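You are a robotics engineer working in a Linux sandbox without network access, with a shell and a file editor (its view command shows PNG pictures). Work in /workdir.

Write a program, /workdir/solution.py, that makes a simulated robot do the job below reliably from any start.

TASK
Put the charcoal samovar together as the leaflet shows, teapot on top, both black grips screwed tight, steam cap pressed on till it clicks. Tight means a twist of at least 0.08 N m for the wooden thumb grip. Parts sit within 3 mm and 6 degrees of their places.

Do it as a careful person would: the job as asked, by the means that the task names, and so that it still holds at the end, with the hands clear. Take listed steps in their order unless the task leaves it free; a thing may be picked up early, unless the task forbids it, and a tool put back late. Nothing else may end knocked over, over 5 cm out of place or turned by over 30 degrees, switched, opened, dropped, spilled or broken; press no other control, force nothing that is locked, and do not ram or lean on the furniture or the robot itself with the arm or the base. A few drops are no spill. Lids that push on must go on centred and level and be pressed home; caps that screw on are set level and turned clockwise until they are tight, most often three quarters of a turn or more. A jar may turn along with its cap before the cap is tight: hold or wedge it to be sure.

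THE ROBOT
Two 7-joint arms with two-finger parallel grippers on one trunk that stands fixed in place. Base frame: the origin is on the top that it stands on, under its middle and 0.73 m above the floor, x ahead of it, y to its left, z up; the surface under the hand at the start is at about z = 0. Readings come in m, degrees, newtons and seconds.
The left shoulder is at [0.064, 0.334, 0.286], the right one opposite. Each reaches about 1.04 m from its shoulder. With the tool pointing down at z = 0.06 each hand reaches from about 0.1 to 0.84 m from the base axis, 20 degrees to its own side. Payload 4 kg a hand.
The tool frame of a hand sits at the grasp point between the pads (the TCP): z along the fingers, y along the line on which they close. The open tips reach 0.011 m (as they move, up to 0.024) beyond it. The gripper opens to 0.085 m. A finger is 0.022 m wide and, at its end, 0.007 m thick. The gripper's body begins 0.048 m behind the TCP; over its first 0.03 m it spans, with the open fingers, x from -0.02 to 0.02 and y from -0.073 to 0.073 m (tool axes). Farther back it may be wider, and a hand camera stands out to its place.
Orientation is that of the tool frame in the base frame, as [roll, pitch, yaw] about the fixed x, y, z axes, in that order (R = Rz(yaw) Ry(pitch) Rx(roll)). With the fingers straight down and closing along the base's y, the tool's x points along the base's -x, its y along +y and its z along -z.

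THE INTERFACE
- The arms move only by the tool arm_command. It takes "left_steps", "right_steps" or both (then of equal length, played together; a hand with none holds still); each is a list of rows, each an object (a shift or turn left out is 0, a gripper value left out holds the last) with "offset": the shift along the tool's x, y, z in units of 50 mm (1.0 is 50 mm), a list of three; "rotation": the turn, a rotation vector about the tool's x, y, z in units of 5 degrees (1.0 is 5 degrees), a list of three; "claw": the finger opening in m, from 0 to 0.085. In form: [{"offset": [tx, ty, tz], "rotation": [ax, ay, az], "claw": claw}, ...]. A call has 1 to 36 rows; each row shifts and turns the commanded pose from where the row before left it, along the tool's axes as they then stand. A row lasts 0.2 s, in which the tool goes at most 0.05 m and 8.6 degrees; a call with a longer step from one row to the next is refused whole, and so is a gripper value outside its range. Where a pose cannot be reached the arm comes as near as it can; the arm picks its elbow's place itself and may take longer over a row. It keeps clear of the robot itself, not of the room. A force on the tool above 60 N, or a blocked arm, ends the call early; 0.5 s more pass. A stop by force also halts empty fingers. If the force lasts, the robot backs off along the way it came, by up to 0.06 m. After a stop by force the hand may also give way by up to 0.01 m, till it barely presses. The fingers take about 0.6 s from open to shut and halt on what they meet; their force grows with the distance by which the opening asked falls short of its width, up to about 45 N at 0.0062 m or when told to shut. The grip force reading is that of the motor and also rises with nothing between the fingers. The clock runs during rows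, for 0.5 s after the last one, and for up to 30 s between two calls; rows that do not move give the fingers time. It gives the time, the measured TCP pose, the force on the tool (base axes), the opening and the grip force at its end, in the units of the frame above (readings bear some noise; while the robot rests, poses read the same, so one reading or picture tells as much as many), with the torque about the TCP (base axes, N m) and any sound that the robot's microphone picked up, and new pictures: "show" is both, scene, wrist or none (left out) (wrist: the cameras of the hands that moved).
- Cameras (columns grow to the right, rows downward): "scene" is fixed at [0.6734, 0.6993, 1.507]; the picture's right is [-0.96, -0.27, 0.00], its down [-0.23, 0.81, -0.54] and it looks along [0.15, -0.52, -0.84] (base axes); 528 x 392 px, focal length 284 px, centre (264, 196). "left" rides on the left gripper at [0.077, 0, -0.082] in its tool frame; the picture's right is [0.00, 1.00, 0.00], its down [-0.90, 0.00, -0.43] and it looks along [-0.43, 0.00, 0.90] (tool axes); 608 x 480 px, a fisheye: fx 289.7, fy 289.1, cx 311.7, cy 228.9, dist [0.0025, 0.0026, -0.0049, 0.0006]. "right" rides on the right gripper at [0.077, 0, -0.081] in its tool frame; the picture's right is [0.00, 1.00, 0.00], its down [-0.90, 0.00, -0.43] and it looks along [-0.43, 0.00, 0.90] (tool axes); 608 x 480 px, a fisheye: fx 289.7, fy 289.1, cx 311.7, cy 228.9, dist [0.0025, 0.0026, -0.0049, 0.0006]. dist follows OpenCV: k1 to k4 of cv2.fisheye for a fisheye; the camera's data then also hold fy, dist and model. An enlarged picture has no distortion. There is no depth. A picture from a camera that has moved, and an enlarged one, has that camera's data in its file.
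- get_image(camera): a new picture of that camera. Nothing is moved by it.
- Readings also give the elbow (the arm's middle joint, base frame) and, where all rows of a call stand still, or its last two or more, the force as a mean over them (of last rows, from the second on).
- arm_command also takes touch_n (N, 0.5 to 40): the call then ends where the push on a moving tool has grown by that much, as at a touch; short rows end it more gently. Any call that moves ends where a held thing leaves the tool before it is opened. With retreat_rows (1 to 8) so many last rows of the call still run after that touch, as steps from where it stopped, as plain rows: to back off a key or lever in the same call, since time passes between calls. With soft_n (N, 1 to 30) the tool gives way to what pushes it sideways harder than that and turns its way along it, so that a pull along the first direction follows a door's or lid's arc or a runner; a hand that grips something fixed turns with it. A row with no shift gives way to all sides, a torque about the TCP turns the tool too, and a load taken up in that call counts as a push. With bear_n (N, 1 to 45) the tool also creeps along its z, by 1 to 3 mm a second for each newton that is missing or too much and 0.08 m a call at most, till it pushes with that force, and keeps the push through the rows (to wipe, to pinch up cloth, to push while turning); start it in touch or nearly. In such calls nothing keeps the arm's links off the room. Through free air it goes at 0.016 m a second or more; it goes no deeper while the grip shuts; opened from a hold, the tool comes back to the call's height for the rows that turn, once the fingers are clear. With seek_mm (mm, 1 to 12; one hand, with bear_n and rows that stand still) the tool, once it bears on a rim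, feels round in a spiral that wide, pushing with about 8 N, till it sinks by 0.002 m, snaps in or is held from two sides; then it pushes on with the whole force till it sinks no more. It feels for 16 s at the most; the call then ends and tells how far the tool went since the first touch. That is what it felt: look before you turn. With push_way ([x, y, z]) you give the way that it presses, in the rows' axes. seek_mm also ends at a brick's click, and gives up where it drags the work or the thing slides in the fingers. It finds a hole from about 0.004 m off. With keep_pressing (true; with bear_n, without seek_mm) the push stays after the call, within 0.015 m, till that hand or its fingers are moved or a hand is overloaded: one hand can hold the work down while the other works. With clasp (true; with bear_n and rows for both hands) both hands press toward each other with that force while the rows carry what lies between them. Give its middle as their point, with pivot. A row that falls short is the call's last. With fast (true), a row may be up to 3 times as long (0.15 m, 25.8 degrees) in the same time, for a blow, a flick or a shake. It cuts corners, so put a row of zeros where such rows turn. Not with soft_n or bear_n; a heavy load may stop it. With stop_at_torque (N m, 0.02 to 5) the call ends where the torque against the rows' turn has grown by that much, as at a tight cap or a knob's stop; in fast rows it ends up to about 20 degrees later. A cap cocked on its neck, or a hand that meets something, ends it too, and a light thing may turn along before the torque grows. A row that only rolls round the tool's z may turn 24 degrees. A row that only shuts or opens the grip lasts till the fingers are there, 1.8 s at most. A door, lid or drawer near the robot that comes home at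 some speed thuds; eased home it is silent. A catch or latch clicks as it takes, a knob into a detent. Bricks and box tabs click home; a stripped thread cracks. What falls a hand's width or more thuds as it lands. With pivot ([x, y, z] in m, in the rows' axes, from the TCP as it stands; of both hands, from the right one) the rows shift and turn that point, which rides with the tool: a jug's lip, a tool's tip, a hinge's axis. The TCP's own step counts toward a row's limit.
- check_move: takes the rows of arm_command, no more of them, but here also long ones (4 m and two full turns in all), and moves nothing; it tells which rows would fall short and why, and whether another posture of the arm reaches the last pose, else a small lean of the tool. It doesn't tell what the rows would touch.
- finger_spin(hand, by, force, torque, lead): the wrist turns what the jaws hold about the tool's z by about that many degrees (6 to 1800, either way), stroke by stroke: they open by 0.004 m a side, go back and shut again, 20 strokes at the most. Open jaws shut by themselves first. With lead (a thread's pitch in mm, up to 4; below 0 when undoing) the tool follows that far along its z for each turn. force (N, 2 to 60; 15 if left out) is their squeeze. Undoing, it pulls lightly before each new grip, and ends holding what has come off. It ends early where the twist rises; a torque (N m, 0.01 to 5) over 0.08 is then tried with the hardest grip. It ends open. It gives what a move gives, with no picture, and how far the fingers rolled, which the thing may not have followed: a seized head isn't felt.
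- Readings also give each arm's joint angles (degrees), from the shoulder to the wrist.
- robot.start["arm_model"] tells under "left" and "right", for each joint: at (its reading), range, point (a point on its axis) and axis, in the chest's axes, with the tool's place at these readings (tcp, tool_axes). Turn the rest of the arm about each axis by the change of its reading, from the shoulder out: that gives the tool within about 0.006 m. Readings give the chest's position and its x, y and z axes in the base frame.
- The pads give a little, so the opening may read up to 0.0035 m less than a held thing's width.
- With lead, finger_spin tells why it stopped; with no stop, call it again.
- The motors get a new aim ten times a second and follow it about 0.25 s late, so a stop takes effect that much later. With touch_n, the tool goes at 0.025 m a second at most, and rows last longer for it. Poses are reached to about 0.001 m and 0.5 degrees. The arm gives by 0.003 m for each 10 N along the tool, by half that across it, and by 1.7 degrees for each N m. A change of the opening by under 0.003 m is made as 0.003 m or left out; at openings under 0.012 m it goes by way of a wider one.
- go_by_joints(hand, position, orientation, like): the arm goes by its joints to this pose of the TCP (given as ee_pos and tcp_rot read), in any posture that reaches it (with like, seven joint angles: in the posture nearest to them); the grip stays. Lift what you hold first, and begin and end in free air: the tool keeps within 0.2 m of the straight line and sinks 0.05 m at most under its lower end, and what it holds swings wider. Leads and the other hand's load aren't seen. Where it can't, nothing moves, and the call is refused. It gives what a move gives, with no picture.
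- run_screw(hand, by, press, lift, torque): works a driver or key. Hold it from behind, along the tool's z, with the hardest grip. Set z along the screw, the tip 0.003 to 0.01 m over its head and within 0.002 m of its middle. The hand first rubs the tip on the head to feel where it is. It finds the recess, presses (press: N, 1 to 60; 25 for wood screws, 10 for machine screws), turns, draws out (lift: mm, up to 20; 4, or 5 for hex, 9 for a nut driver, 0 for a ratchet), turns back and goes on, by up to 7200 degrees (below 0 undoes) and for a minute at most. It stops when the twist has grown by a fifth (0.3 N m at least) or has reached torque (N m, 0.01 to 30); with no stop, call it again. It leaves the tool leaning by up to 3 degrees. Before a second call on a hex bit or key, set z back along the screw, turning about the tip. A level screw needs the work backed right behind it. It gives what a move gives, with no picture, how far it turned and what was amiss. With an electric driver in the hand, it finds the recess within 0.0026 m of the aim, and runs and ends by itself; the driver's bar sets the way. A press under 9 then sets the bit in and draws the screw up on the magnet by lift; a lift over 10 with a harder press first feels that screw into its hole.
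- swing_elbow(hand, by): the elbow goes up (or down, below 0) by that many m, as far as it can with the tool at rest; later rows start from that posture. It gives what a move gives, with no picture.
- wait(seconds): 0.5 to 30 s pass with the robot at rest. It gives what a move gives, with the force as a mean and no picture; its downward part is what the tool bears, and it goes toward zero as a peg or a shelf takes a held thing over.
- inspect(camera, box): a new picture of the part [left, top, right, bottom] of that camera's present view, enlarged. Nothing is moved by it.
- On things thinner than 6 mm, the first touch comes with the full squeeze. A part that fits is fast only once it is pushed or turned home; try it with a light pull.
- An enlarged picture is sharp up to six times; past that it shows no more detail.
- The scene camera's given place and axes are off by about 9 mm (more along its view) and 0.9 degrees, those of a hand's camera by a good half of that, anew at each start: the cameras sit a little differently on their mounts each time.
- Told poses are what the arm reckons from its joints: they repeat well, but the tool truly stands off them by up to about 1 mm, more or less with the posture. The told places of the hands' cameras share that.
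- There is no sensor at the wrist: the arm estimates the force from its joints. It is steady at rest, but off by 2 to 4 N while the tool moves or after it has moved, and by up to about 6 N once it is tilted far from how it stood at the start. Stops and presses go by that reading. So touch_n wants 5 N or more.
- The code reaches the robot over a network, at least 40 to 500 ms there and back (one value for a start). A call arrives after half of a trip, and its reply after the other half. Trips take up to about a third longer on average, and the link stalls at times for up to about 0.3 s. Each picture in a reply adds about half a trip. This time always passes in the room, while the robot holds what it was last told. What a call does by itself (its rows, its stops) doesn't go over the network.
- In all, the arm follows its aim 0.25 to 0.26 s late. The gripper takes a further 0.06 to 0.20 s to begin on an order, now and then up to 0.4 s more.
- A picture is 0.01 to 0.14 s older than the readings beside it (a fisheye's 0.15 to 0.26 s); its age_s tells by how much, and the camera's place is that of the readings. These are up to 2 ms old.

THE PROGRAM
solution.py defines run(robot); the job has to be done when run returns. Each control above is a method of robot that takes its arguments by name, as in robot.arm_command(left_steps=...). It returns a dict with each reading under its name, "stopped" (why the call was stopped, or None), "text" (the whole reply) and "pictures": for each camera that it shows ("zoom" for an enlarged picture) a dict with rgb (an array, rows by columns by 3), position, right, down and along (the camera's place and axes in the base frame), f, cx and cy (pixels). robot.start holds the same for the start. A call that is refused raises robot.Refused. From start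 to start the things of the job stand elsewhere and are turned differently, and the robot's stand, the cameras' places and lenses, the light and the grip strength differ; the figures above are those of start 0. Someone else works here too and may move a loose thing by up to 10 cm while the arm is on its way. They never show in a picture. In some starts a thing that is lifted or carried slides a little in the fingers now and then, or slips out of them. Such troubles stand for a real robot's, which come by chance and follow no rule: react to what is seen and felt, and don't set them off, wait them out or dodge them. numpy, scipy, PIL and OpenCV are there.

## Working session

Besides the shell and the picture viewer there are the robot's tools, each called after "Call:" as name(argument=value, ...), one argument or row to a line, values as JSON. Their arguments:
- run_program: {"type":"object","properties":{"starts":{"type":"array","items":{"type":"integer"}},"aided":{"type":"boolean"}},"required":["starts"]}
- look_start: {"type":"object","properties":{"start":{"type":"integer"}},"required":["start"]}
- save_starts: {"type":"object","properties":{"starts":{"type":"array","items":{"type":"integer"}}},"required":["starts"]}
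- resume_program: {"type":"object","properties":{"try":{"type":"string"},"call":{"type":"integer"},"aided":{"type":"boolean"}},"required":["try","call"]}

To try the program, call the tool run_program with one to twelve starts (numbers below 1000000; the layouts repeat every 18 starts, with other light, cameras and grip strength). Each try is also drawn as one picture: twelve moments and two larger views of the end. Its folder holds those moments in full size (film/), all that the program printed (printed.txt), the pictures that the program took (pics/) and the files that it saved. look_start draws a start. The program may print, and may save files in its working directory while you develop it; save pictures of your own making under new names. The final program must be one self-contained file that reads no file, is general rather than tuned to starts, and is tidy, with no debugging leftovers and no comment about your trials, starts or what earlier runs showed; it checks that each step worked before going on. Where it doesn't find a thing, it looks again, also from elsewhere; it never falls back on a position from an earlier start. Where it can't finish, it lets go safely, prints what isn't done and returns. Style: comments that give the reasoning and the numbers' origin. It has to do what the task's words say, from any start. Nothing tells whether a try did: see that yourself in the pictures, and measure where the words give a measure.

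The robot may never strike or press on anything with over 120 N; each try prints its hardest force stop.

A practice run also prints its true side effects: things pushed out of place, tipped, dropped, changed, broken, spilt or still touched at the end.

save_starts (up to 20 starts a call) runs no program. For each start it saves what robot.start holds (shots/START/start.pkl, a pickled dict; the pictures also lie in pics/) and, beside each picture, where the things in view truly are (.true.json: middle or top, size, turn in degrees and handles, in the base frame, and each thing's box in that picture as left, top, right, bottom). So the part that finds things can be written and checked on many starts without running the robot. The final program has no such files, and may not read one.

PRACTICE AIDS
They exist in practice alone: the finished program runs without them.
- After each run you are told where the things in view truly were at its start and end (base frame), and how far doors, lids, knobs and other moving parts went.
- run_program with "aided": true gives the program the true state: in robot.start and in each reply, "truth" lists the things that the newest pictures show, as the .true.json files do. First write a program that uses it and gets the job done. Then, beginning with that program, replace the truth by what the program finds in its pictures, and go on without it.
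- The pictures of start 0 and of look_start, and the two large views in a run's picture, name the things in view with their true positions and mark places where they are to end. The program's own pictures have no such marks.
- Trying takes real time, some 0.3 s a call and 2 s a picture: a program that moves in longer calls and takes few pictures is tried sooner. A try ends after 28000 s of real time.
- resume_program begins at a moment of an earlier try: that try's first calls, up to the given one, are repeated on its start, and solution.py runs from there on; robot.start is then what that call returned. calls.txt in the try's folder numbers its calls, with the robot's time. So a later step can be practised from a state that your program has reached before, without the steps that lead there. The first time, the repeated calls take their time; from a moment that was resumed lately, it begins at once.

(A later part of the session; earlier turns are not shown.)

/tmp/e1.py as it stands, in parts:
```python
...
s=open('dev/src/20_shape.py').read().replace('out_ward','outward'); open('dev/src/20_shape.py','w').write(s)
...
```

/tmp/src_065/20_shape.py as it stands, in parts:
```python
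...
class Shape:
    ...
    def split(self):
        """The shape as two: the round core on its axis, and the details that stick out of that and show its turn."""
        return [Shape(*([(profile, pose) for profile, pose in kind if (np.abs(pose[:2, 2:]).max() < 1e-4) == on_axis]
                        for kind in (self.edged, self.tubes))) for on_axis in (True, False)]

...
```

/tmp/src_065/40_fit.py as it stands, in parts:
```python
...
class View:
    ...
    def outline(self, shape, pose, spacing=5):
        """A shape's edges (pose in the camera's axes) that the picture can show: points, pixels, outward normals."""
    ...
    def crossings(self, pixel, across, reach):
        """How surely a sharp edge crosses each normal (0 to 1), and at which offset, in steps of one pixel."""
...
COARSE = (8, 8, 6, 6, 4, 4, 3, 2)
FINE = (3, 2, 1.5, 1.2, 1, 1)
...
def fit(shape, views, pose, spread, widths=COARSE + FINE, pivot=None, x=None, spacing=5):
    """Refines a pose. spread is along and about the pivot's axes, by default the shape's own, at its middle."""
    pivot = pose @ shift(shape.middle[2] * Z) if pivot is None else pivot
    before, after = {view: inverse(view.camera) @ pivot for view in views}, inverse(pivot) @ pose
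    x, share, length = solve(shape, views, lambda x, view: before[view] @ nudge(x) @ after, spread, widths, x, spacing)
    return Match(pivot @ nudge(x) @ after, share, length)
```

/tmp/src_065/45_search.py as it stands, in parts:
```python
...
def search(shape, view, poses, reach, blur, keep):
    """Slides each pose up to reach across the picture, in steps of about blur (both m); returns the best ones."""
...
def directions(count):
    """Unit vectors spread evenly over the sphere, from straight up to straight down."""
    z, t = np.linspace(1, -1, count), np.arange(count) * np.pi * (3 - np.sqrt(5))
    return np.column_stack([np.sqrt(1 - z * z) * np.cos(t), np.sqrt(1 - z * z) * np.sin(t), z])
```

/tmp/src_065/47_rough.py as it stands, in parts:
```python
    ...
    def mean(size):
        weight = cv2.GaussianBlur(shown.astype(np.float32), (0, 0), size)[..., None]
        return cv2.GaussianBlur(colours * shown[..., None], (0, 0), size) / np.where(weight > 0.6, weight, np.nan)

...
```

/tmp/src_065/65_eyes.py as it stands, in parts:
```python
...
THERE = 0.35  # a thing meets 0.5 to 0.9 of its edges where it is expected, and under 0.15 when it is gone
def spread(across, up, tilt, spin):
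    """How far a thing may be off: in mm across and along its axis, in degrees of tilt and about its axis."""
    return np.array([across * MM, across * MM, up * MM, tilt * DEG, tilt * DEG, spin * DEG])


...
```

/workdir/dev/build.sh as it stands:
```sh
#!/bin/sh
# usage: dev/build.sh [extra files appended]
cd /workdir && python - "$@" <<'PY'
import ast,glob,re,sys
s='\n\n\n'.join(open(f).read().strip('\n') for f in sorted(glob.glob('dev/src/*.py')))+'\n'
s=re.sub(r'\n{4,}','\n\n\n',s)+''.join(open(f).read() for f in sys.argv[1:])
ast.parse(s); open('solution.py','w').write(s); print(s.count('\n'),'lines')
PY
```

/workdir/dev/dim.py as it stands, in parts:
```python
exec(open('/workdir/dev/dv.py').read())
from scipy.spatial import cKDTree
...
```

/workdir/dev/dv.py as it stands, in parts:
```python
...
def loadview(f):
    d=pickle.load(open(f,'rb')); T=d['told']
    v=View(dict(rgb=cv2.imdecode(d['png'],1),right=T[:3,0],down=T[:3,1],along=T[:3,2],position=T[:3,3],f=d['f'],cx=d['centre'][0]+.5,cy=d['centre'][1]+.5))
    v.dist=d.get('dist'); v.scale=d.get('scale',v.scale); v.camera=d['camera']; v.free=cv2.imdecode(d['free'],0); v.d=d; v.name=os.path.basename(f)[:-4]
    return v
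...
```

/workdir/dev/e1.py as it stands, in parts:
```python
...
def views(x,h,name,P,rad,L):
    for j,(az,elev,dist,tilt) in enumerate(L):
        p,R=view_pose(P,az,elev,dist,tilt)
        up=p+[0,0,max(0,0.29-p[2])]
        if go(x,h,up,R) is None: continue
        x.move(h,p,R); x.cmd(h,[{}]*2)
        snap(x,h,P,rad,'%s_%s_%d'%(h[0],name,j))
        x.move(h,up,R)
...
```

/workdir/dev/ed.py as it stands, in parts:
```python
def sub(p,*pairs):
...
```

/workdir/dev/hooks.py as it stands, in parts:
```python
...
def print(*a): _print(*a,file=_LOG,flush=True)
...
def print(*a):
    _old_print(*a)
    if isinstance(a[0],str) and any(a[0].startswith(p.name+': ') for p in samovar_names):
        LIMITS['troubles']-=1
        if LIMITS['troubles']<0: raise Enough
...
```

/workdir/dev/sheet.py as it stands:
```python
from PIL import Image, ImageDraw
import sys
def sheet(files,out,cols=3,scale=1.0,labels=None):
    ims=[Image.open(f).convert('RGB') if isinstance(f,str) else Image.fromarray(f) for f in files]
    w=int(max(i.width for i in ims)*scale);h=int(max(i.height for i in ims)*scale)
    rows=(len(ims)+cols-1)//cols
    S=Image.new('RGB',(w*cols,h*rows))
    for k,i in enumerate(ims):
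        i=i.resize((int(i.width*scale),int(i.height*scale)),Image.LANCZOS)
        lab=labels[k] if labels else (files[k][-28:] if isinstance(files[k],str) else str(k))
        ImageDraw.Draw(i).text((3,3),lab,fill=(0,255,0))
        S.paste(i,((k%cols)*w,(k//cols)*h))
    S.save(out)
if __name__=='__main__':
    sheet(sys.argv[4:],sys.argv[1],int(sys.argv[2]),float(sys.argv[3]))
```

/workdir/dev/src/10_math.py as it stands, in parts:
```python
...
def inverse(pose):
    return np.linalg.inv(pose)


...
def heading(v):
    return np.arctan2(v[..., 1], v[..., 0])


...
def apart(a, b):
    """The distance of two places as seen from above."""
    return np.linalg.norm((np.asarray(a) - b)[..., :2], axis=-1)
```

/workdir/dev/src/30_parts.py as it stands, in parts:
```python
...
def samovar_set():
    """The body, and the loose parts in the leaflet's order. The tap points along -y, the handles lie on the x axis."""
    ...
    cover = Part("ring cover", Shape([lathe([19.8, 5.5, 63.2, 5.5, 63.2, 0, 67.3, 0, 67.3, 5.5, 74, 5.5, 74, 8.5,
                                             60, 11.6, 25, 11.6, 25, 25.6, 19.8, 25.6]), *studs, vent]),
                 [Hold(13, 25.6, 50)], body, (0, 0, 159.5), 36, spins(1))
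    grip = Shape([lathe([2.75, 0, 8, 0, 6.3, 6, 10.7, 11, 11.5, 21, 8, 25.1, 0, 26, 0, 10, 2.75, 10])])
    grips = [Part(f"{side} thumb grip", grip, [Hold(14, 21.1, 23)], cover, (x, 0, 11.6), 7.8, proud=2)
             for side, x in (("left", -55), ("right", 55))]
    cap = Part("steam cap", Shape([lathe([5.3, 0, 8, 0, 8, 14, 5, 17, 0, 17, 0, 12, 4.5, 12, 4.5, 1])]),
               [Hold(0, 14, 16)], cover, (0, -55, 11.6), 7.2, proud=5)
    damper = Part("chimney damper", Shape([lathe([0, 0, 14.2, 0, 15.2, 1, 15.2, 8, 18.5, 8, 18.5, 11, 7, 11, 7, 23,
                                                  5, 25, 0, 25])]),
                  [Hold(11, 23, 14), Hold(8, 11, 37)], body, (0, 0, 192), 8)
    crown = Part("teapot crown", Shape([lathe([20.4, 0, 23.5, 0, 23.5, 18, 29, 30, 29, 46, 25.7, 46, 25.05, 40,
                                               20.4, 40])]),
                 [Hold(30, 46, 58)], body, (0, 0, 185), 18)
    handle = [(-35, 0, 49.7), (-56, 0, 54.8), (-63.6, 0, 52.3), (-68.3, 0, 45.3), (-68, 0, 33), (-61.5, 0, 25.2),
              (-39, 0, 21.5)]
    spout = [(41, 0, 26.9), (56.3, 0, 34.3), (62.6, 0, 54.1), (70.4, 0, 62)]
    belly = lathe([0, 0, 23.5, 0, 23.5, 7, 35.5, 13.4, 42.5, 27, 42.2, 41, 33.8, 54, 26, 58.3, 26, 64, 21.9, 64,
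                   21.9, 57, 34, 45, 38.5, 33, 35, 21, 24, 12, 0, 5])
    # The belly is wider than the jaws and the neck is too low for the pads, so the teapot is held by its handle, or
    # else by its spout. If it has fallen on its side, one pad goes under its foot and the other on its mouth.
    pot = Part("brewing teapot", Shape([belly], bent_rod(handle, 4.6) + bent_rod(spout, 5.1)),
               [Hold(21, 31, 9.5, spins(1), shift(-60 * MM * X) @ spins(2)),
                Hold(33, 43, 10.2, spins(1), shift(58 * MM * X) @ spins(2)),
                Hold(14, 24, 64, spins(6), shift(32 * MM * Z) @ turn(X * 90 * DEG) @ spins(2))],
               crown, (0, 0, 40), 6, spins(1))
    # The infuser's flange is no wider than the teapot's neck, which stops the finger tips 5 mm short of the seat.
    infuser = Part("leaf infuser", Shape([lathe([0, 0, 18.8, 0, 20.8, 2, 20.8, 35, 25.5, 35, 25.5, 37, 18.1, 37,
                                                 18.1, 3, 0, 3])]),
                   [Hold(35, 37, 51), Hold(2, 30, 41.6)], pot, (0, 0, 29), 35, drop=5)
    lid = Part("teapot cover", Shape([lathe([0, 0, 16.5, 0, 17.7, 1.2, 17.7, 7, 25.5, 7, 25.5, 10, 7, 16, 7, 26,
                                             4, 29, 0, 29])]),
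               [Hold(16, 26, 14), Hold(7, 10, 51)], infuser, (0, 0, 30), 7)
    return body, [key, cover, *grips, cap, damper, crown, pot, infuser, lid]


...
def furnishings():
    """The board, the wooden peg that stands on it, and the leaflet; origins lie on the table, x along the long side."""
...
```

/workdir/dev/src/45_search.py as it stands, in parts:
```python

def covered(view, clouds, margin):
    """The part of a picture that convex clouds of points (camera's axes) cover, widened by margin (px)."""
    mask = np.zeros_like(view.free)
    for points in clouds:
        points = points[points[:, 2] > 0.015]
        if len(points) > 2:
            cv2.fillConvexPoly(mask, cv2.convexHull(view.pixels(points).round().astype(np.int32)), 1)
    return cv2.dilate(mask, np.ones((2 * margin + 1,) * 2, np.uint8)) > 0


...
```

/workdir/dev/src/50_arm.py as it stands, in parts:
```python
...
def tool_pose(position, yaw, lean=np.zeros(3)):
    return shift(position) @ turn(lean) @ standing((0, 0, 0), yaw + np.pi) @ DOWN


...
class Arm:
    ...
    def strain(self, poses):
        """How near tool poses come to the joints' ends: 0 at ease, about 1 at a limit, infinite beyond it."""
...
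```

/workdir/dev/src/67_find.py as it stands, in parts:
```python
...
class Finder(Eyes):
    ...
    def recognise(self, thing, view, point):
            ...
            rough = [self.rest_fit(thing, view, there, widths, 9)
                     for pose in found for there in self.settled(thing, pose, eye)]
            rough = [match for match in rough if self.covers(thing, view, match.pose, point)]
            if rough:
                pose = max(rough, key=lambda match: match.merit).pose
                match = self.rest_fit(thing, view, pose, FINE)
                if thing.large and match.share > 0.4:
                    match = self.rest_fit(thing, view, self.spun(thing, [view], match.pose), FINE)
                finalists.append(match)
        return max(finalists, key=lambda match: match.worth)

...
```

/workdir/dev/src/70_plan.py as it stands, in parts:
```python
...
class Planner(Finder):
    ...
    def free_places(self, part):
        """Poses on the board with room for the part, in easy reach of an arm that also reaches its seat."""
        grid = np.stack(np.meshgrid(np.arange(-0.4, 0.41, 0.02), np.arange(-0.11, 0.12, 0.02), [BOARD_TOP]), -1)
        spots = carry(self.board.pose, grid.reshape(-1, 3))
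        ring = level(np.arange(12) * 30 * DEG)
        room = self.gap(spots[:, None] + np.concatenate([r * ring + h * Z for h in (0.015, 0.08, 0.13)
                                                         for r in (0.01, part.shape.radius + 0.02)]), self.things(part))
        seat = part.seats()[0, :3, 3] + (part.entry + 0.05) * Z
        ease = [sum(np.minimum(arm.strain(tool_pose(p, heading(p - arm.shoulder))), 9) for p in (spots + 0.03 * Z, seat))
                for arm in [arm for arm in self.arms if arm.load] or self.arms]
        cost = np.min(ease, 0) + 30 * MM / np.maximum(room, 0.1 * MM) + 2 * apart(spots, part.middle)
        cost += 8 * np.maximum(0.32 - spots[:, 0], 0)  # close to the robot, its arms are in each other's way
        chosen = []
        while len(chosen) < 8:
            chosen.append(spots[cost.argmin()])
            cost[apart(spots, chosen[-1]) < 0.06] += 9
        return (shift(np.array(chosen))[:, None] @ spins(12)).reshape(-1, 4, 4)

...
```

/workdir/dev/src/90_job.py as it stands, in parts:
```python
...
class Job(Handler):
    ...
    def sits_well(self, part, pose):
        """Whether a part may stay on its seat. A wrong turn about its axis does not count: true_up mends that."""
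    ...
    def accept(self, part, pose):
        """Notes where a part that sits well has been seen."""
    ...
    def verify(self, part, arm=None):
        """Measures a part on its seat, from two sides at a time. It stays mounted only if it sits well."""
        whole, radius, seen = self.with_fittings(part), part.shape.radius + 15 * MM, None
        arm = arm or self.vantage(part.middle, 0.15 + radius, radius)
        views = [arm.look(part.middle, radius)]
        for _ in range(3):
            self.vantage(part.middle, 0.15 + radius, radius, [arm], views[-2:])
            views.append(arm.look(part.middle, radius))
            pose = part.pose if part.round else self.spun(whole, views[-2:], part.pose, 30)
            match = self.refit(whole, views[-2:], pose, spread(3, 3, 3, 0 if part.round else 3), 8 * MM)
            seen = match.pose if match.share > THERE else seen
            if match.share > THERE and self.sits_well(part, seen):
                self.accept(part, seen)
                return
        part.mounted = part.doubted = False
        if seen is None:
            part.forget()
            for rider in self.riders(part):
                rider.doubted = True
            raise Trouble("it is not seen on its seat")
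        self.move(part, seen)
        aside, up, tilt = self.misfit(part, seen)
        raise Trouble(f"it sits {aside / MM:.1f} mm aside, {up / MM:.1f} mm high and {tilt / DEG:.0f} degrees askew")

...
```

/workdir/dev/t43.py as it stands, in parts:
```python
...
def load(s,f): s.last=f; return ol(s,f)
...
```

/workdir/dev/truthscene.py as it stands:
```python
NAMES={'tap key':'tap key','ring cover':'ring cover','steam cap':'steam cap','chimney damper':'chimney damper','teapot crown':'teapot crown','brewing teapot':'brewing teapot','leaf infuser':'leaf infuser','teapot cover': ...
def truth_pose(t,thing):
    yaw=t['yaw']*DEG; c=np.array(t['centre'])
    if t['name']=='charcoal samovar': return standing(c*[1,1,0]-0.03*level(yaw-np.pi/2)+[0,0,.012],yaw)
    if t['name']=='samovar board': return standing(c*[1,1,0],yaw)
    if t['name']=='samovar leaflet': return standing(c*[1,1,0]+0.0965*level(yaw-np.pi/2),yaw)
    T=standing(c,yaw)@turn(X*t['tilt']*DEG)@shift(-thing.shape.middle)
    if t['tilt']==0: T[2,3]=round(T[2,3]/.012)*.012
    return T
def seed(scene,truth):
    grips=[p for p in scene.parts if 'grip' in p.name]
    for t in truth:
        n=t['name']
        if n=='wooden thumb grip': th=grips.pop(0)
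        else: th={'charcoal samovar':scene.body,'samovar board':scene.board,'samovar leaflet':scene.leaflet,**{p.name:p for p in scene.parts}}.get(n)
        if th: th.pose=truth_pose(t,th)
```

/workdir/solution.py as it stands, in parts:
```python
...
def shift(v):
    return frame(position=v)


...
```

```bash
cd /workdir && grep -h -B1 "MISFIT" runs/0[4-7]*/log.txt 2>/dev/null | grep " sh " | sed -E 's/^ *[0-9]+_//' | awk '{n[$1]++; s[$1]=s[$1]" "$3} END{for(k in n) print k, n[k], s[k]}' | while read k n rest; do echo "$k $n: $(echo $rest | tr ' ' '\n' | sort -n | head -12 | tr '\n' ' ')"; done
```

```text
brewing_teapot 26: 0.65 0.65 0.68 0.69 0.70 0.70 0.71 0.71 0.71 0.72 0.72 0.72 
teapot_cover 24: 0.39 0.39 0.50 0.50 0.57 0.61 0.67 0.69 0.70 0.70 0.73 0.73 
steam_cap 23: 0.50 0.52 0.59 0.60 0.61 0.66 0.69 0.71 0.74 0.75 0.76 0.78 
teapot_crown 22: 0.51 0.58 0.62 0.63 0.65 0.67 0.67 0.70 0.72 0.74 0.74 0.75 
right_thumb_grip 24: 0.41 0.48 0.56 0.61 0.61 0.61 0.64 0.65 0.67 0.67 0.68 0.69 
tap_key 24: 0.40 0.42 0.42 0.45 0.46 0.46 0.46 0.50 0.51 0.52 0.53 0.53 
leaf_infuser 28: 0.55 0.65 0.66 0.70 0.72 0.74 0.74 0.75 0.75 0.79 0.80 0.80 
chimney_damper 23: 0.40 0.42 0.43 0.48 0.50 0.51 0.56 0.57 0.57 0.58 0.60 0.61 
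left_thumb_grip 24: 0.42 0.55 0.57 0.60 0.60 0.63 0.65 0.69 0.69 0.69 0.70 0.71 
ring_cover 58: 0.64 0.64 0.64 0.66 0.66 0.67 0.68 0.68 0.69 0.69 0.69 0.70 
```

```bash
cd /workdir && cat dev/dv.py | head -60; ls runs | awk -F_ '{print $1}' | uniq | tail -30 | tr '\n' ' '; ls runs/0[4-7]*/*teapot_cover.pkl | wc -l
```

```text
import pickle,sys,glob,json,time,os
sys.path.insert(0,'/workdir/dev')
from sheet import sheet
for _f in sorted(glob.glob('/workdir/dev/src/*.py')): exec(compile(open(_f).read(),_f,'exec'))
np.set_printoptions(precision=4, suppress=True, linewidth=200)
def loadpic(f): return pickle.load(open(f,'rb'))['pictures']['zoom']
def draw(view,shape,pose,im=None,sp=5,col=None):
    im=view.rgb.copy() if im is None else im
    p,px,ac,l,o=view.outline(shape,inverse(view.camera)@pose,sp)
    if len(p):
        s,off=view.crossings(px,ac,3); g=(s*np.exp(-.5*off**2)).max(1)
        for q,k in zip(px,g): cv2.circle(im,(int(q[0]*8),int(q[1]*8)),8,col or ((0,255,0) if k>.4 else (255,0,255)),-1,cv2.LINE_AA,3)
    return im
def pp(T): return '%s ax %s yaw %.1f'%(np.round(T[:3,3]*1e3,2),np.round(T[:3,2],3),heading(T[:3,0])/DEG)
def tri(obs):
    A=np.zeros((3,3));b=np.zeros(3)
    for v,u in obs:
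        d=unit(v.camera[:3,:3]@np.r_[(np.array(u)-v.centre)/v.f,1]); M=np.eye(3)-np.outer(d,d); A+=M; b+=M@v.camera[:3,3]
    return np.linalg.solve(A,b)
def loadview(f):
    d=pickle.load(open(f,'rb')); T=d['told']
    v=View(dict(rgb=cv2.imdecode(d['png'],1),right=T[:3,0],down=T[:3,1],along=T[:3,2],position=T[:3,3],f=d['f'],cx=d['centre'][0]+.5,cy=d['centre'][1]+.5))
    v.dist=d.get('dist'); v.scale=d.get('scale',v.scale); v.camera=d['camera']; v.free=cv2.imdecode(d['free'],0); v.d=d; v.name=os.path.basename(f)[:-4]
    return v
def LV(run,n): return loadview(glob.glob('/workdir/runs/%03d_*/%03d_*.pkl'%(run,n))[0])
def fishview(pic,fix=np.eye(4)):
    v=View(pic,fix); hide_hand(v,OPEN); return v
def truth(n): return json.load(open('/workdir/shots/%d/pics/000_scene.true.json'%(n%18)))['things']
exec(open('/workdir/dev/truthscene.py').read())
041 042 043 044 045 046 047 048 049 050 051 052 053 054 055 056 057 058 059 060 061 062 063 064 065 066 067 068 069 070 174
```

```bash
cd /workdir && cat > dev/t50.py <<'EOF'
exec(open('/workdir/dev/dv.py').read())
import re
def core_share(shape, views, pose):
    met = []
    for view in views:
        point, pixel, across, _, _ = view.outline(shape, inverse(view.camera) @ pose)
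        inner = apart(point, 0) < 0.75 * shape.high[0]
        if inner.any():
            sure, offset = view.crossings(pixel[inner], across[inner], 3)
            met += list((sure * np.exp(-0.5 * (offset/1.5) ** 2)).max(1))
    return np.mean(met or [0])
body,parts=samovar_set(); by={t.name:t for t in (body,*parts)}
def block_(views,name):
    for v in views:
        v.blockers=[(by[n].shape,inverse(v.camera)@p) for n,p in v.d['things'] if n in by and n!=name]+[(by[n].shape,inverse(v.camera)@p) for n,p in v.d['held']]
res={}
for d in sorted(glob.glob('/workdir/runs/0[4-7]*')):
    if not os.path.exists(d+'/log.txt'): continue
    L=open(d+'/log.txt').read().splitlines()
    for a,b in zip(L,L[1:]):
        m=re.match(r' +(\d+)_(\S+) sh (\S+)',a)
        if m and 'MISFIT' in b and m[2] in('teapot_cover','chimney_damper','leaf_infuser','teapot_crown','tap_key','steam_cap','left_thumb_grip'):
            n=int(m[1]); name=m[2].replace('_',' ')
            try: vs=[loadview('%s/%03d_%s.pkl'%(d,k,m[2])) for k in (n,n+1)]
            except Exception as e: continue
            block_(vs,name); c=core_share(by[name].shape,vs,vs[0].d['pose'])
            absent='070' in d and (name=='teapot cover' or name=='teapot crown' and 'start8' in d)
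            res.setdefault((name,'ABSENT' if absent else 'there'),[]).append((round(float(c),2),float(m[3])))
    # bare seats
    for f in sorted(glob.glob(d+'/*_samovar_body.pkl')+glob.glob(d+'/[0-9]*[0-9]_brewing_teapot.pkl')+glob.glob(d+'/[0-9]*[0-9]_leaf_infuser.pkl')):
        if '070' not in d and '044' not in d: continue
        dd=pickle.load(open(f,'rb'))
        if not dd.get('held') or dd['f']<1200: continue
        name=dd['held'][0][0]
        if name not in('teapot cover','chimney damper','leaf infuser'): continue
        v=loadview(f); block_([v],name); p=by[name]; pose=dd['pose']@p.seat
        mt=max((fit(p.shape,[v],pose,spread(3,3,3,0),w) for w in (FINE,COARSE+FINE)),key=lambda m:m.share)
        res.setdefault((name,'bare'),[]).append((round(float(core_share(p.shape,[v],mt.pose)),2),round(float(mt.share),2)))
for k in sorted(res): print(k,sorted(res[k],reverse=k[1]!='there')[:10])
EOF
OMP_NUM_THREADS=1 timeout 500 python dev/t50.py
```

```text
('chimney damper', 'bare') [(0.15, 0.33), (0.09, 0.41), (0.07, 0.37), (0.07, 0.32), (0.06, 0.38), (0.05, 0.39), (0.05, 0.38)]
('chimney damper', 'there') [(0.64, 0.48), (0.66, 0.42), (0.68, 0.4), (0.75, 0.43), (0.76, 0.5), (0.77, 0.51), (0.77, 0.63), (0.8, 0.56), (0.84, 0.62), (0.85, 0.63)]
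('leaf infuser', 'bare') [(0.13, 0.45)]
('leaf infuser', 'there') [(0.64, 0.55), (0.71, 0.7), (0.76, 0.65), (0.76, 0.66), (0.76, 0.72), (0.78, 0.74), (0.81, 0.74), (0.81, 0.75), (0.81, 0.75), (0.82, 0.79)]
('left thumb grip', 'there') [(0.59, 0.42), (0.66, 0.57), (0.67, 0.6), (0.68, 0.63), (0.71, 0.55), (0.71, 0.65), (0.72, 0.6), (0.76, 0.69), (0.77, 0.69), (0.78, 0.69)]
('steam cap', 'there') [(0.61, 0.52), (0.64, 0.5), (0.65, 0.59), (0.66, 0.6), (0.69, 0.66), (0.7, 0.79), (0.71, 0.61), (0.78, 0.8), (0.79, 0.79), (0.8, 0.69)]
('tap key', 'there') [(0.45, 0.42), (0.49, 0.4), (0.49, 0.46), (0.51, 0.42), (0.51, 0.46), (0.51, 0.5), (0.52, 0.45), (0.55, 0.53), (0.56, 0.46), (0.56, 0.53)]
('teapot cover', 'ABSENT') [(0.06, 0.39), (0.06, 0.39), (0.05, 0.57), (0.05, 0.5), (0.02, 0.61)]
('teapot cover', 'there') [(0.63, 0.5), (0.75, 0.67), (0.77, 0.69), (0.79, 0.73), (0.81, 0.78), (0.82, 0.7), (0.82, 0.7), (0.82, 0.75), (0.82, 0.78), (0.83, 0.73)]
('teapot crown', 'there') [(0.65, 0.51), (0.75, 0.62), (0.76, 0.77), (0.77, 0.58), (0.77, 0.63), (0.78, 0.74), (0.8, 0.78), (0.81, 0.77), (0.81, 0.77), (0.81, 0.78)]
```

```bash
cd /workdir && python dev/sheet.py /tmp/s.jpg 4 0.55 runs/070_start8/{218,250,288,370}_spot.jpg runs/070_start2/{280,303}_oncover.jpg runs/070_start7/{410,755}_spot.jpg
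```

```text
(no output)
```

View /tmp/s.jpg

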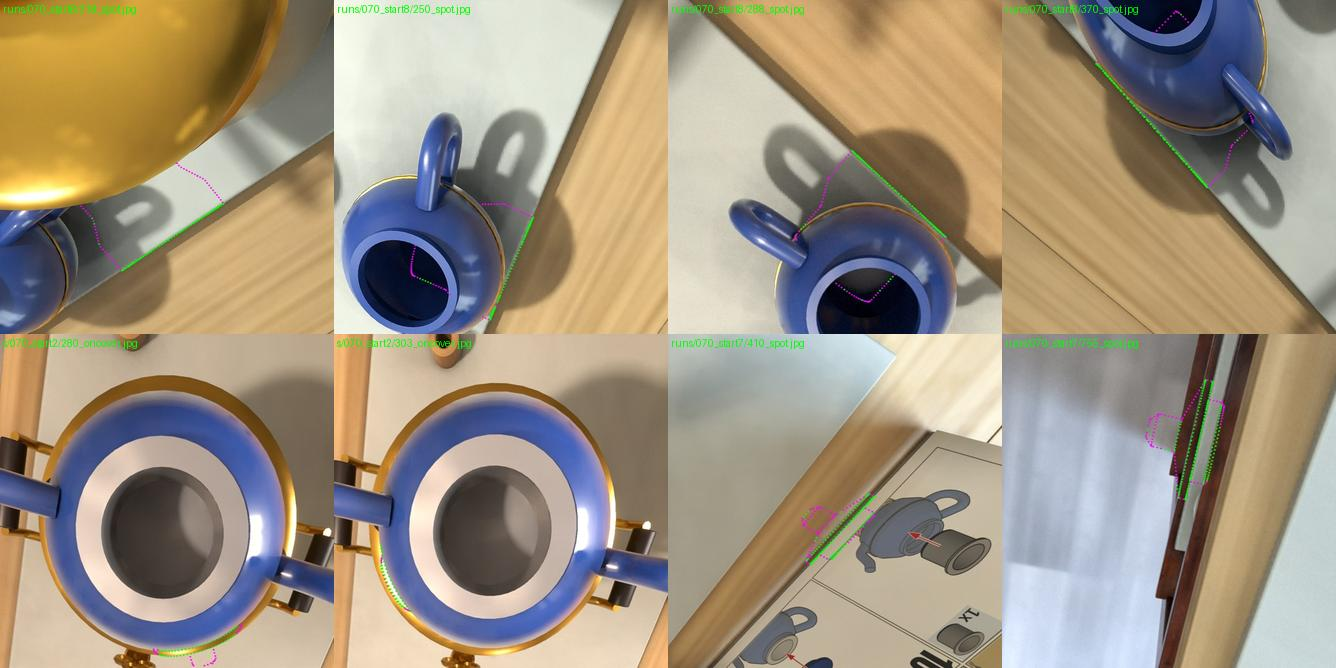

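```bash
cd /workdir && cat > dev/t51.py <<'EOF'
exec(open('/workdir/dev/dv.py').read())
import re
def ratio(shape, view, pose):
    point, pixel, across, length, _ = view.outline(shape, inverse(view.camera) @ pose)
    sure, offset = view.crossings(pixel, across, 3)
    met=length*(sure * np.exp(-0.5 * (offset/1.5) ** 2)).max(1)
    a,b=np.linalg.eigvalsh(across.T*met@across); return a/b
body,parts=samovar_set(); by={t.name:t for t in (body,*parts,furnishings()[1])}
def block_(views,name):
    for v in views:
        v.blockers=[(by[n].shape,inverse(v.camera)@p) for n,p in v.d['things'] if n in by and n!=name]+[(by[n].shape,inverse(v.camera)@p) for n,p in v.d['held']]
res={}
for d in sorted(glob.glob('/workdir/runs/0[3-7]*')):
    if not os.path.exists(d+'/log.txt'): continue
    last=None
    for a in open(d+'/log.txt').read().splitlines():
        m=re.search(r'ADVANCE (.*)',a)
        if m: last=m[1]
        m=re.match(r' +t\d+ (\d+_spot) FOUND (.*?) (\d\.\d\d) (\d+)',a); o=re.match(r' +t\d+ (\d+_oncover) True',a)
        if not(m or o): continue
        name=last if o else next(n for n in by if n.endswith(m[2]))
        try: v=loadview('%s/%s.pkl'%(d,(m or o)[1]))
        except Exception: continue
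        t=re.search(r'TRUE \[(.*?)\]',a); err=np.linalg.norm([float(x) for x in t[1].split()]) if t else 0
        block_([v],name)
        res.setdefault((name,'FALSE' if err>150 else 'true'),[]).append((round(float(ratio(by[name].shape,v,v.d['pose'])),2),d[-12:]+'/'+v.name[:3]))
for k in sorted(res): print(k,len(res[k]),[x[0] for x in sorted(res[k],reverse=k[1]!='true')[:14]],sorted(res[k],reverse=k[1]!='true')[0])
EOF
OMP_NUM_THREADS=1 timeout 500 python dev/t51.py
```

```text
('brewing teapot', 'true') 45 [0.36, 0.41, 0.45, 0.5, 0.51, 0.53, 0.53, 0.54, 0.54, 0.54, 0.56, 0.56, 0.56, 0.57] (0.36, '059_start760/002')
('chimney damper', 'true') 41 [0.25, 0.4, 0.48, 0.48, 0.55, 0.63, 0.63, 0.63, 0.64, 0.66, 0.66, 0.67, 0.68, 0.68] (0.25, '/040_start12/026')
('leaf infuser', 'FALSE') 1 [0.04] (0.04, 's/031_start3/019')
('leaf infuser', 'true') 34 [0.36, 0.47, 0.53, 0.54, 0.54, 0.54, 0.55, 0.55, 0.56, 0.56, 0.57, 0.6, 0.6, 0.62] (0.36, '/040_start12/020')
('left thumb grip', 'true') 70 [0.52, 0.53, 0.53, 0.54, 0.54, 0.56, 0.57, 0.59, 0.61, 0.62, 0.63, 0.64, 0.65, 0.67] (0.52, 's/035_start5/031')
('peg', 'true') 33 [0.61, 0.62, 0.62, 0.63, 0.63, 0.63, 0.63, 0.64, 0.65, 0.65, 0.65, 0.66, 0.66, 0.67] (0.61, '/040_start17/018')
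('right thumb grip', 'true') 4 [0.87, 0.91, 0.92, 0.93] (0.87, 's/070_start0/096')
('ring cover', 'true') 36 [0.7, 0.71, 0.72, 0.73, 0.74, 0.76, 0.76, 0.76, 0.8, 0.8, 0.8, 0.81, 0.82, 0.82] (0.7, '069_start969/002')
('steam cap', 'true') 39 [0.52, 0.53, 0.53, 0.53, 0.56, 0.56, 0.65, 0.66, 0.67, 0.68, 0.68, 0.68, 0.68, 0.68] (0.52, 's/031_start8/020')
('tap key', 'true') 37 [0.21, 0.22, 0.23, 0.23, 0.24, 0.24, 0.26, 0.28, 0.28, 0.3, 0.3, 0.32, 0.32, 0.32] (0.21, '064_start919/025')
('teapot cover', 'FALSE') 10 [0.08, 0.06, 0.05, 0.05, 0.05, 0.04, 0.04, 0.03, 0.02, 0.01] (0.08, 's/070_start7/739')
('teapot cover', 'true') 35 [0.34, 0.48, 0.49, 0.6, 0.64, 0.64, 0.64, 0.64, 0.65, 0.66, 0.7, 0.71, 0.73, 0.73] (0.34, '/041_start16/016')
('teapot crown', 'FALSE') 10 [0.18, 0.14, 0.08, 0.07, 0.06, 0.06, 0.03, 0.02, 0.01, 0.0] (0.18, 's/070_start8/288')
('teapot crown', 'true') 38 [0.44, 0.45, 0.48, 0.51, 0.51, 0.53, 0.54, 0.55, 0.57, 0.59, 0.6, 0.6, 0.62, 0.65] (0.44, '/041_start15/026')
```

```bash
cd /workdir && cat dev/ed.py && cat > /tmp/e.py <<'EOF'
exec(open('dev/ed.py').read())
sub('40_fit.py',('''def covered(view, clouds, margin):''','''def edges_met(shape, views, pose):
    """The edges that the pictures can show: their points, normals in the picture, lengths, and how well each is met."""
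    found = []
    for view in views:
        point, pixel, across, length, _ = view.outline(shape, inverse(view.camera) @ pose)
        sure, offset = view.crossings(pixel, across, 3)
        found.append((point, across, length, (sure * np.exp(-0.5 * (offset / 1.5) ** 2)).max(1)))
    return [np.concatenate(column) for column in zip(*found)]


def shows_breadth(shape, views, pose):
    """Whether edges are met in two directions. One straight edge, such as the board's, fits any rim seen edge-on."""
    _, across, length, met = edges_met(shape, views, pose)
    least, most = np.linalg.eigvalsh(across.T * length * met @ across)
    return least > 0.1 * most  # even the slim key gives a fifth


def shows_middle(shape, views, pose):
    """Whether a round thing's knob or bore is seen. Its rim alone would also fit the bare mouth that it sits on."""
    point, _, length, met = edges_met(shape, views, pose)
    inner = length * (apart(point, 0) < 0.75 * shape.high[0])
    return inner @ met >= 0.35 * inner.sum()  # the thing gives over 0.6, the bare mouth under 0.15


def covered(view, clouds, margin):''')) if 'def covered' in open('dev/src/40_fit.py').read() else print('covered elsewhere')
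sub('67_find.py',('''                finalists.append(match)
''','''                if shows_breadth(shape, [view], match.pose):
                    finalists.append(match)
'''))
sub('90_job.py',('''            seen = match.pose if match.share > THERE else seen
            if match.share > THERE and self.sits_well(part, seen):
                self.accept(part, seen)
                return
''','''            if match.share > THERE and (not part.round or shows_middle(whole.shape, views[-2:], match.pose)):
                seen = match.pose
                if self.sits_well(part, seen):
                    self.accept(part, seen)
                    return
'''))
sub('70_plan.py',('''        ease = [sum(np.minimum(arm.strain(tool_pose(p, heading(p - arm.shoulder))), 9) for p in (spots + 0.03 * Z, seat))
                for arm in [arm for arm in self.arms if arm.load] or self.arms]
''','''        arms, stops = [arm for arm in self.arms if arm.load] or self.arms, (spots + 0.03 * Z, seat)
        ease = [sum(np.minimum(arm.strain(tool_pose(p, heading(p - arm.shoulder))), 9) for p in stops) for arm in arms]
'''))
EOF
python /tmp/e.py; grep -n "def covered" dev/src/*; cat dev/t42.py; ls runs/066_start958 | head; ls runs/066_start958/pics | wc -l
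```

```text
def sub(p,*pairs):
    p=p if '/' in p else 'dev/src/'+p; s=open(p).read()
    for a,b in pairs:
        if isinstance(a,tuple):
            i=s.index(a[0]); j=s.index(a[1],i) if a[1] else len(s); s=s[:i]+b+s[j:]
        else:
            assert s.count(a)==1,(p,a,s.count(a)); s=s.replace(a,b)
    open(p,'w').write(s)
covered elsewhere
dev/src/45_search.py:3:def covered(view, clouds, margin):
exec(open('/workdir/dev/fake.py').read())
F=Fake(); J=Job(F); log=[]
old=Finder.identify
def ident(self,arm,point):
    before={t for t in self.things()}; r=old(self,arm,point)
    for t in set(self.things())-before:
        m=last['rec'][t]; print(F.last[-12:],t.name,np.round(t.middle,3),'tilt %.0f sh %.2f merit %.0f'%(angle_between(t.pose[:3,2],Z)/DEG,m.share,m.merit),flush=True)
        cv2.imwrite('/tmp/f_%s.png'%t.name.replace(' ','_'),draw(last['view'],t.shape,t.pose)[...,::-1])
    if not r and apart(point,np.array([.78,-.34,0]))<.06: print('  miss',F.last[-12:],point,[(t.name,round(m.share,2),round(m.merit)) for t,m in last['rec'].items() if m.share>.3])
    return r
last={}
oldr=Finder.recognise
def rec(self,thing,view,point):
    if last.get('view') is not view: last.update(view=view,rec={})
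    m=last['rec'][thing]=oldr(self,thing,view,point); return m
Finder.identify,Finder.recognise=ident,rec
ol=Fake.load
def load(s,f): s.last=f; return ol(s,f)
Fake.load=load
J.step_back()
try: J.survey()
except Exception as e: print('ended',repr(e))
pickle.dump(dict(fix=[a.fix for a in J.arms],things={t.name:t.pose for t in (J.body,*J.parts,J.board,J.peg,J.leaflet)}),open('/tmp/s919.pkl','wb'))
print(pp(J.board.pose),pp(J.leaflet.pose))
for g in J.grips:
    if g.pose is not None: print(g.name,pp(g.pose),J.plan(g) is not None)
calls.txt
film
film.png
pics
printed.txt
solution.py
280
```

```bash
cd /workdir && cat >> dev/src/40_fit.py <<'EOF'


def edges_met(shape, views, pose):
    """The edges that the pictures can show: their points, normals in the picture, lengths, and how well each is met."""
    found = []
    for view in views:
        point, pixel, across, length, _ = view.outline(shape, inverse(view.camera) @ pose)
        sure, offset = view.crossings(pixel, across, 3)
        found.append((point, across, length, (sure * np.exp(-0.5 * (offset / 1.5) ** 2)).max(1)))
    return [np.concatenate(column) for column in zip(*found)]


def shows_breadth(shape, views, pose):
    """Whether edges are met in two directions. One straight edge, such as the board's, fits any rim seen edge-on."""
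    _, across, length, met = edges_met(shape, views, pose)
    least, most = np.linalg.eigvalsh(across.T * length * met @ across)
    return least > 0.1 * most  # even the slim key gives a fifth


def shows_middle(shape, views, pose):
    """Whether a round thing's knob or bore is seen. Its rim alone would also fit the bare mouth that it sits on."""
    point, _, length, met = edges_met(shape, views, pose)
    inner = length * (apart(point, 0) < 0.75 * shape.high[0])
    return inner @ met >= 0.35 * inner.sum()  # the thing gives over 0.6, the bare mouth under 0.15
EOF
dev/build.sh; awk 'length>120' solution.py; export OMP_NUM_THREADS=1; (timeout 400 python dev/t42.py runs/066_start958 > /tmp/a.txt 2>&1 &) ; timeout 400 python dev/t42.py runs/066_start977 > /tmp/b.txt 2>&1; sleep 20; cat /tmp/a.txt /tmp/b.txt
cat > /tmp/z.py <<'EOF'
exec(open('/workdir/dev/dv.py').read())
v=loadview('runs/070_start0/574_teapot_cover.pkl'); b,p=samovar_set()
far=shift([1,1,0])@v.d['pose']
print(shows_breadth(p[-1].shape,[v],far),shows_middle(p[-1].shape,[v],far),shows_middle(p[-1].shape,[v,v],v.d['pose']))
EOF
python /tmp/z.py
```

```text
2299 lines
068_zoom.png teapot cover [0.14  0.268 0.027] tilt 0 sh 0.83 merit 916
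073_zoom.png brewing teapot [0.189 0.035 0.045] tilt 0 sh 0.69 merit 760
081_zoom.png ring cover [ 0.593 -0.246  0.025] tilt 0 sh 0.79 merit 1389
082_zoom.png peg [ 0.632 -0.078  0.024] tilt 0 sh 0.81 merit 492
084_zoom.png chimney damper [ 0.52  -0.354  0.019] tilt 38 sh 0.67 merit 448
085_zoom.png steam cap [ 0.595 -0.402  0.021] tilt 0 sh 0.63 merit 175
087_zoom.png left thumb grip [ 0.674 -0.342  0.02 ] tilt 3 sh 0.76 merit 299
088_zoom.png right thumb grip [ 0.675 -0.047  0.025] tilt 0 sh 0.70 merit 341
095_zoom.png teapot crown [0.353 0.094 0.035] tilt 0 sh 0.81 merit 2318
096_zoom.png leaf infuser [0.426 0.229 0.025] tilt 25 sh 0.79 merit 919
068_zoom.png teapot cover [0.165 0.293 0.027] tilt 0 sh 0.82 merit 784
070_zoom.png brewing teapot [0.281 0.141 0.045] tilt 0 sh 0.67 merit 814
074_zoom.png leaf infuser [0.392 0.25  0.031] tilt 0 sh 0.73 merit 859
83_right.png ring cover [ 0.757 -0.179  0.025] tilt 0 sh 0.81 merit 646
084_zoom.png chimney damper [ 0.625 -0.345  0.025] tilt 0 sh 0.75 merit 544
085_zoom.png tap key [ 0.573 -0.277  0.042] tilt 0 sh 0.61 merit 370
087_zoom.png peg [ 0.654 -0.084  0.024] tilt 0 sh 0.82 merit 513
088_zoom.png left thumb grip [ 0.699 -0.426  0.025] tilt 0 sh 0.68 merit 268
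095_zoom.png teapot crown [0.415 0.103 0.035] tilt 0 sh 0.80 merit 2288
100_zoom.png right thumb grip [ 0.433 -0.333  0.011] tilt 72 sh 0.62 merit 202
109_zoom.png steam cap [ 0.771 -0.361  0.021] tilt 0 sh 0.81 merit 284
[463.41 -33.21   0.  ] ax [0. 0. 1.] yaw 134.5 [ 466.49 -466.99    0.  ] ax [0. 0. 1.] yaw 147.8
left thumb grip [ 698.98 -425.92   12.  ] ax [-0.  0.  1.] yaw -0.2 True
right thumb grip [ 426.86 -343.28    7.6 ] ax [0.484 0.821 0.302] yaw -21.4 True
False True False
```

```bash
cd /workdir && sleep 15; tail -6 /tmp/a.txt; pgrep -af t42
```

```text
095_zoom.png teapot crown [0.353 0.094 0.035] tilt 0 sh 0.81 merit 2318
096_zoom.png leaf infuser [0.426 0.229 0.025] tilt 25 sh 0.79 merit 919
109_zoom.png tap key [0.512 0.073 0.042] tilt 0 sh 0.57 merit 317
[440.26 -34.3    0.  ] ax [0. 0. 1.] yaw 136.5 [ 501.72 -412.44    0.  ] ax [0. 0. 1.] yaw 138.7
left thumb grip [ 673.51 -342.33    7.54] ax [0.001 0.056 0.998] yaw -0.1 True
right thumb grip [675.12 -47.43  12.  ] ax [-0.  0.  1.] yaw 0.2 True
```

```bash
cd /workdir && dev/build.sh && cp solution.py dev/final_071.py && python -m pyflakes solution.py 2>&1 | head
```

```text
2299 lines
python3.13: No module named pyflakes
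```

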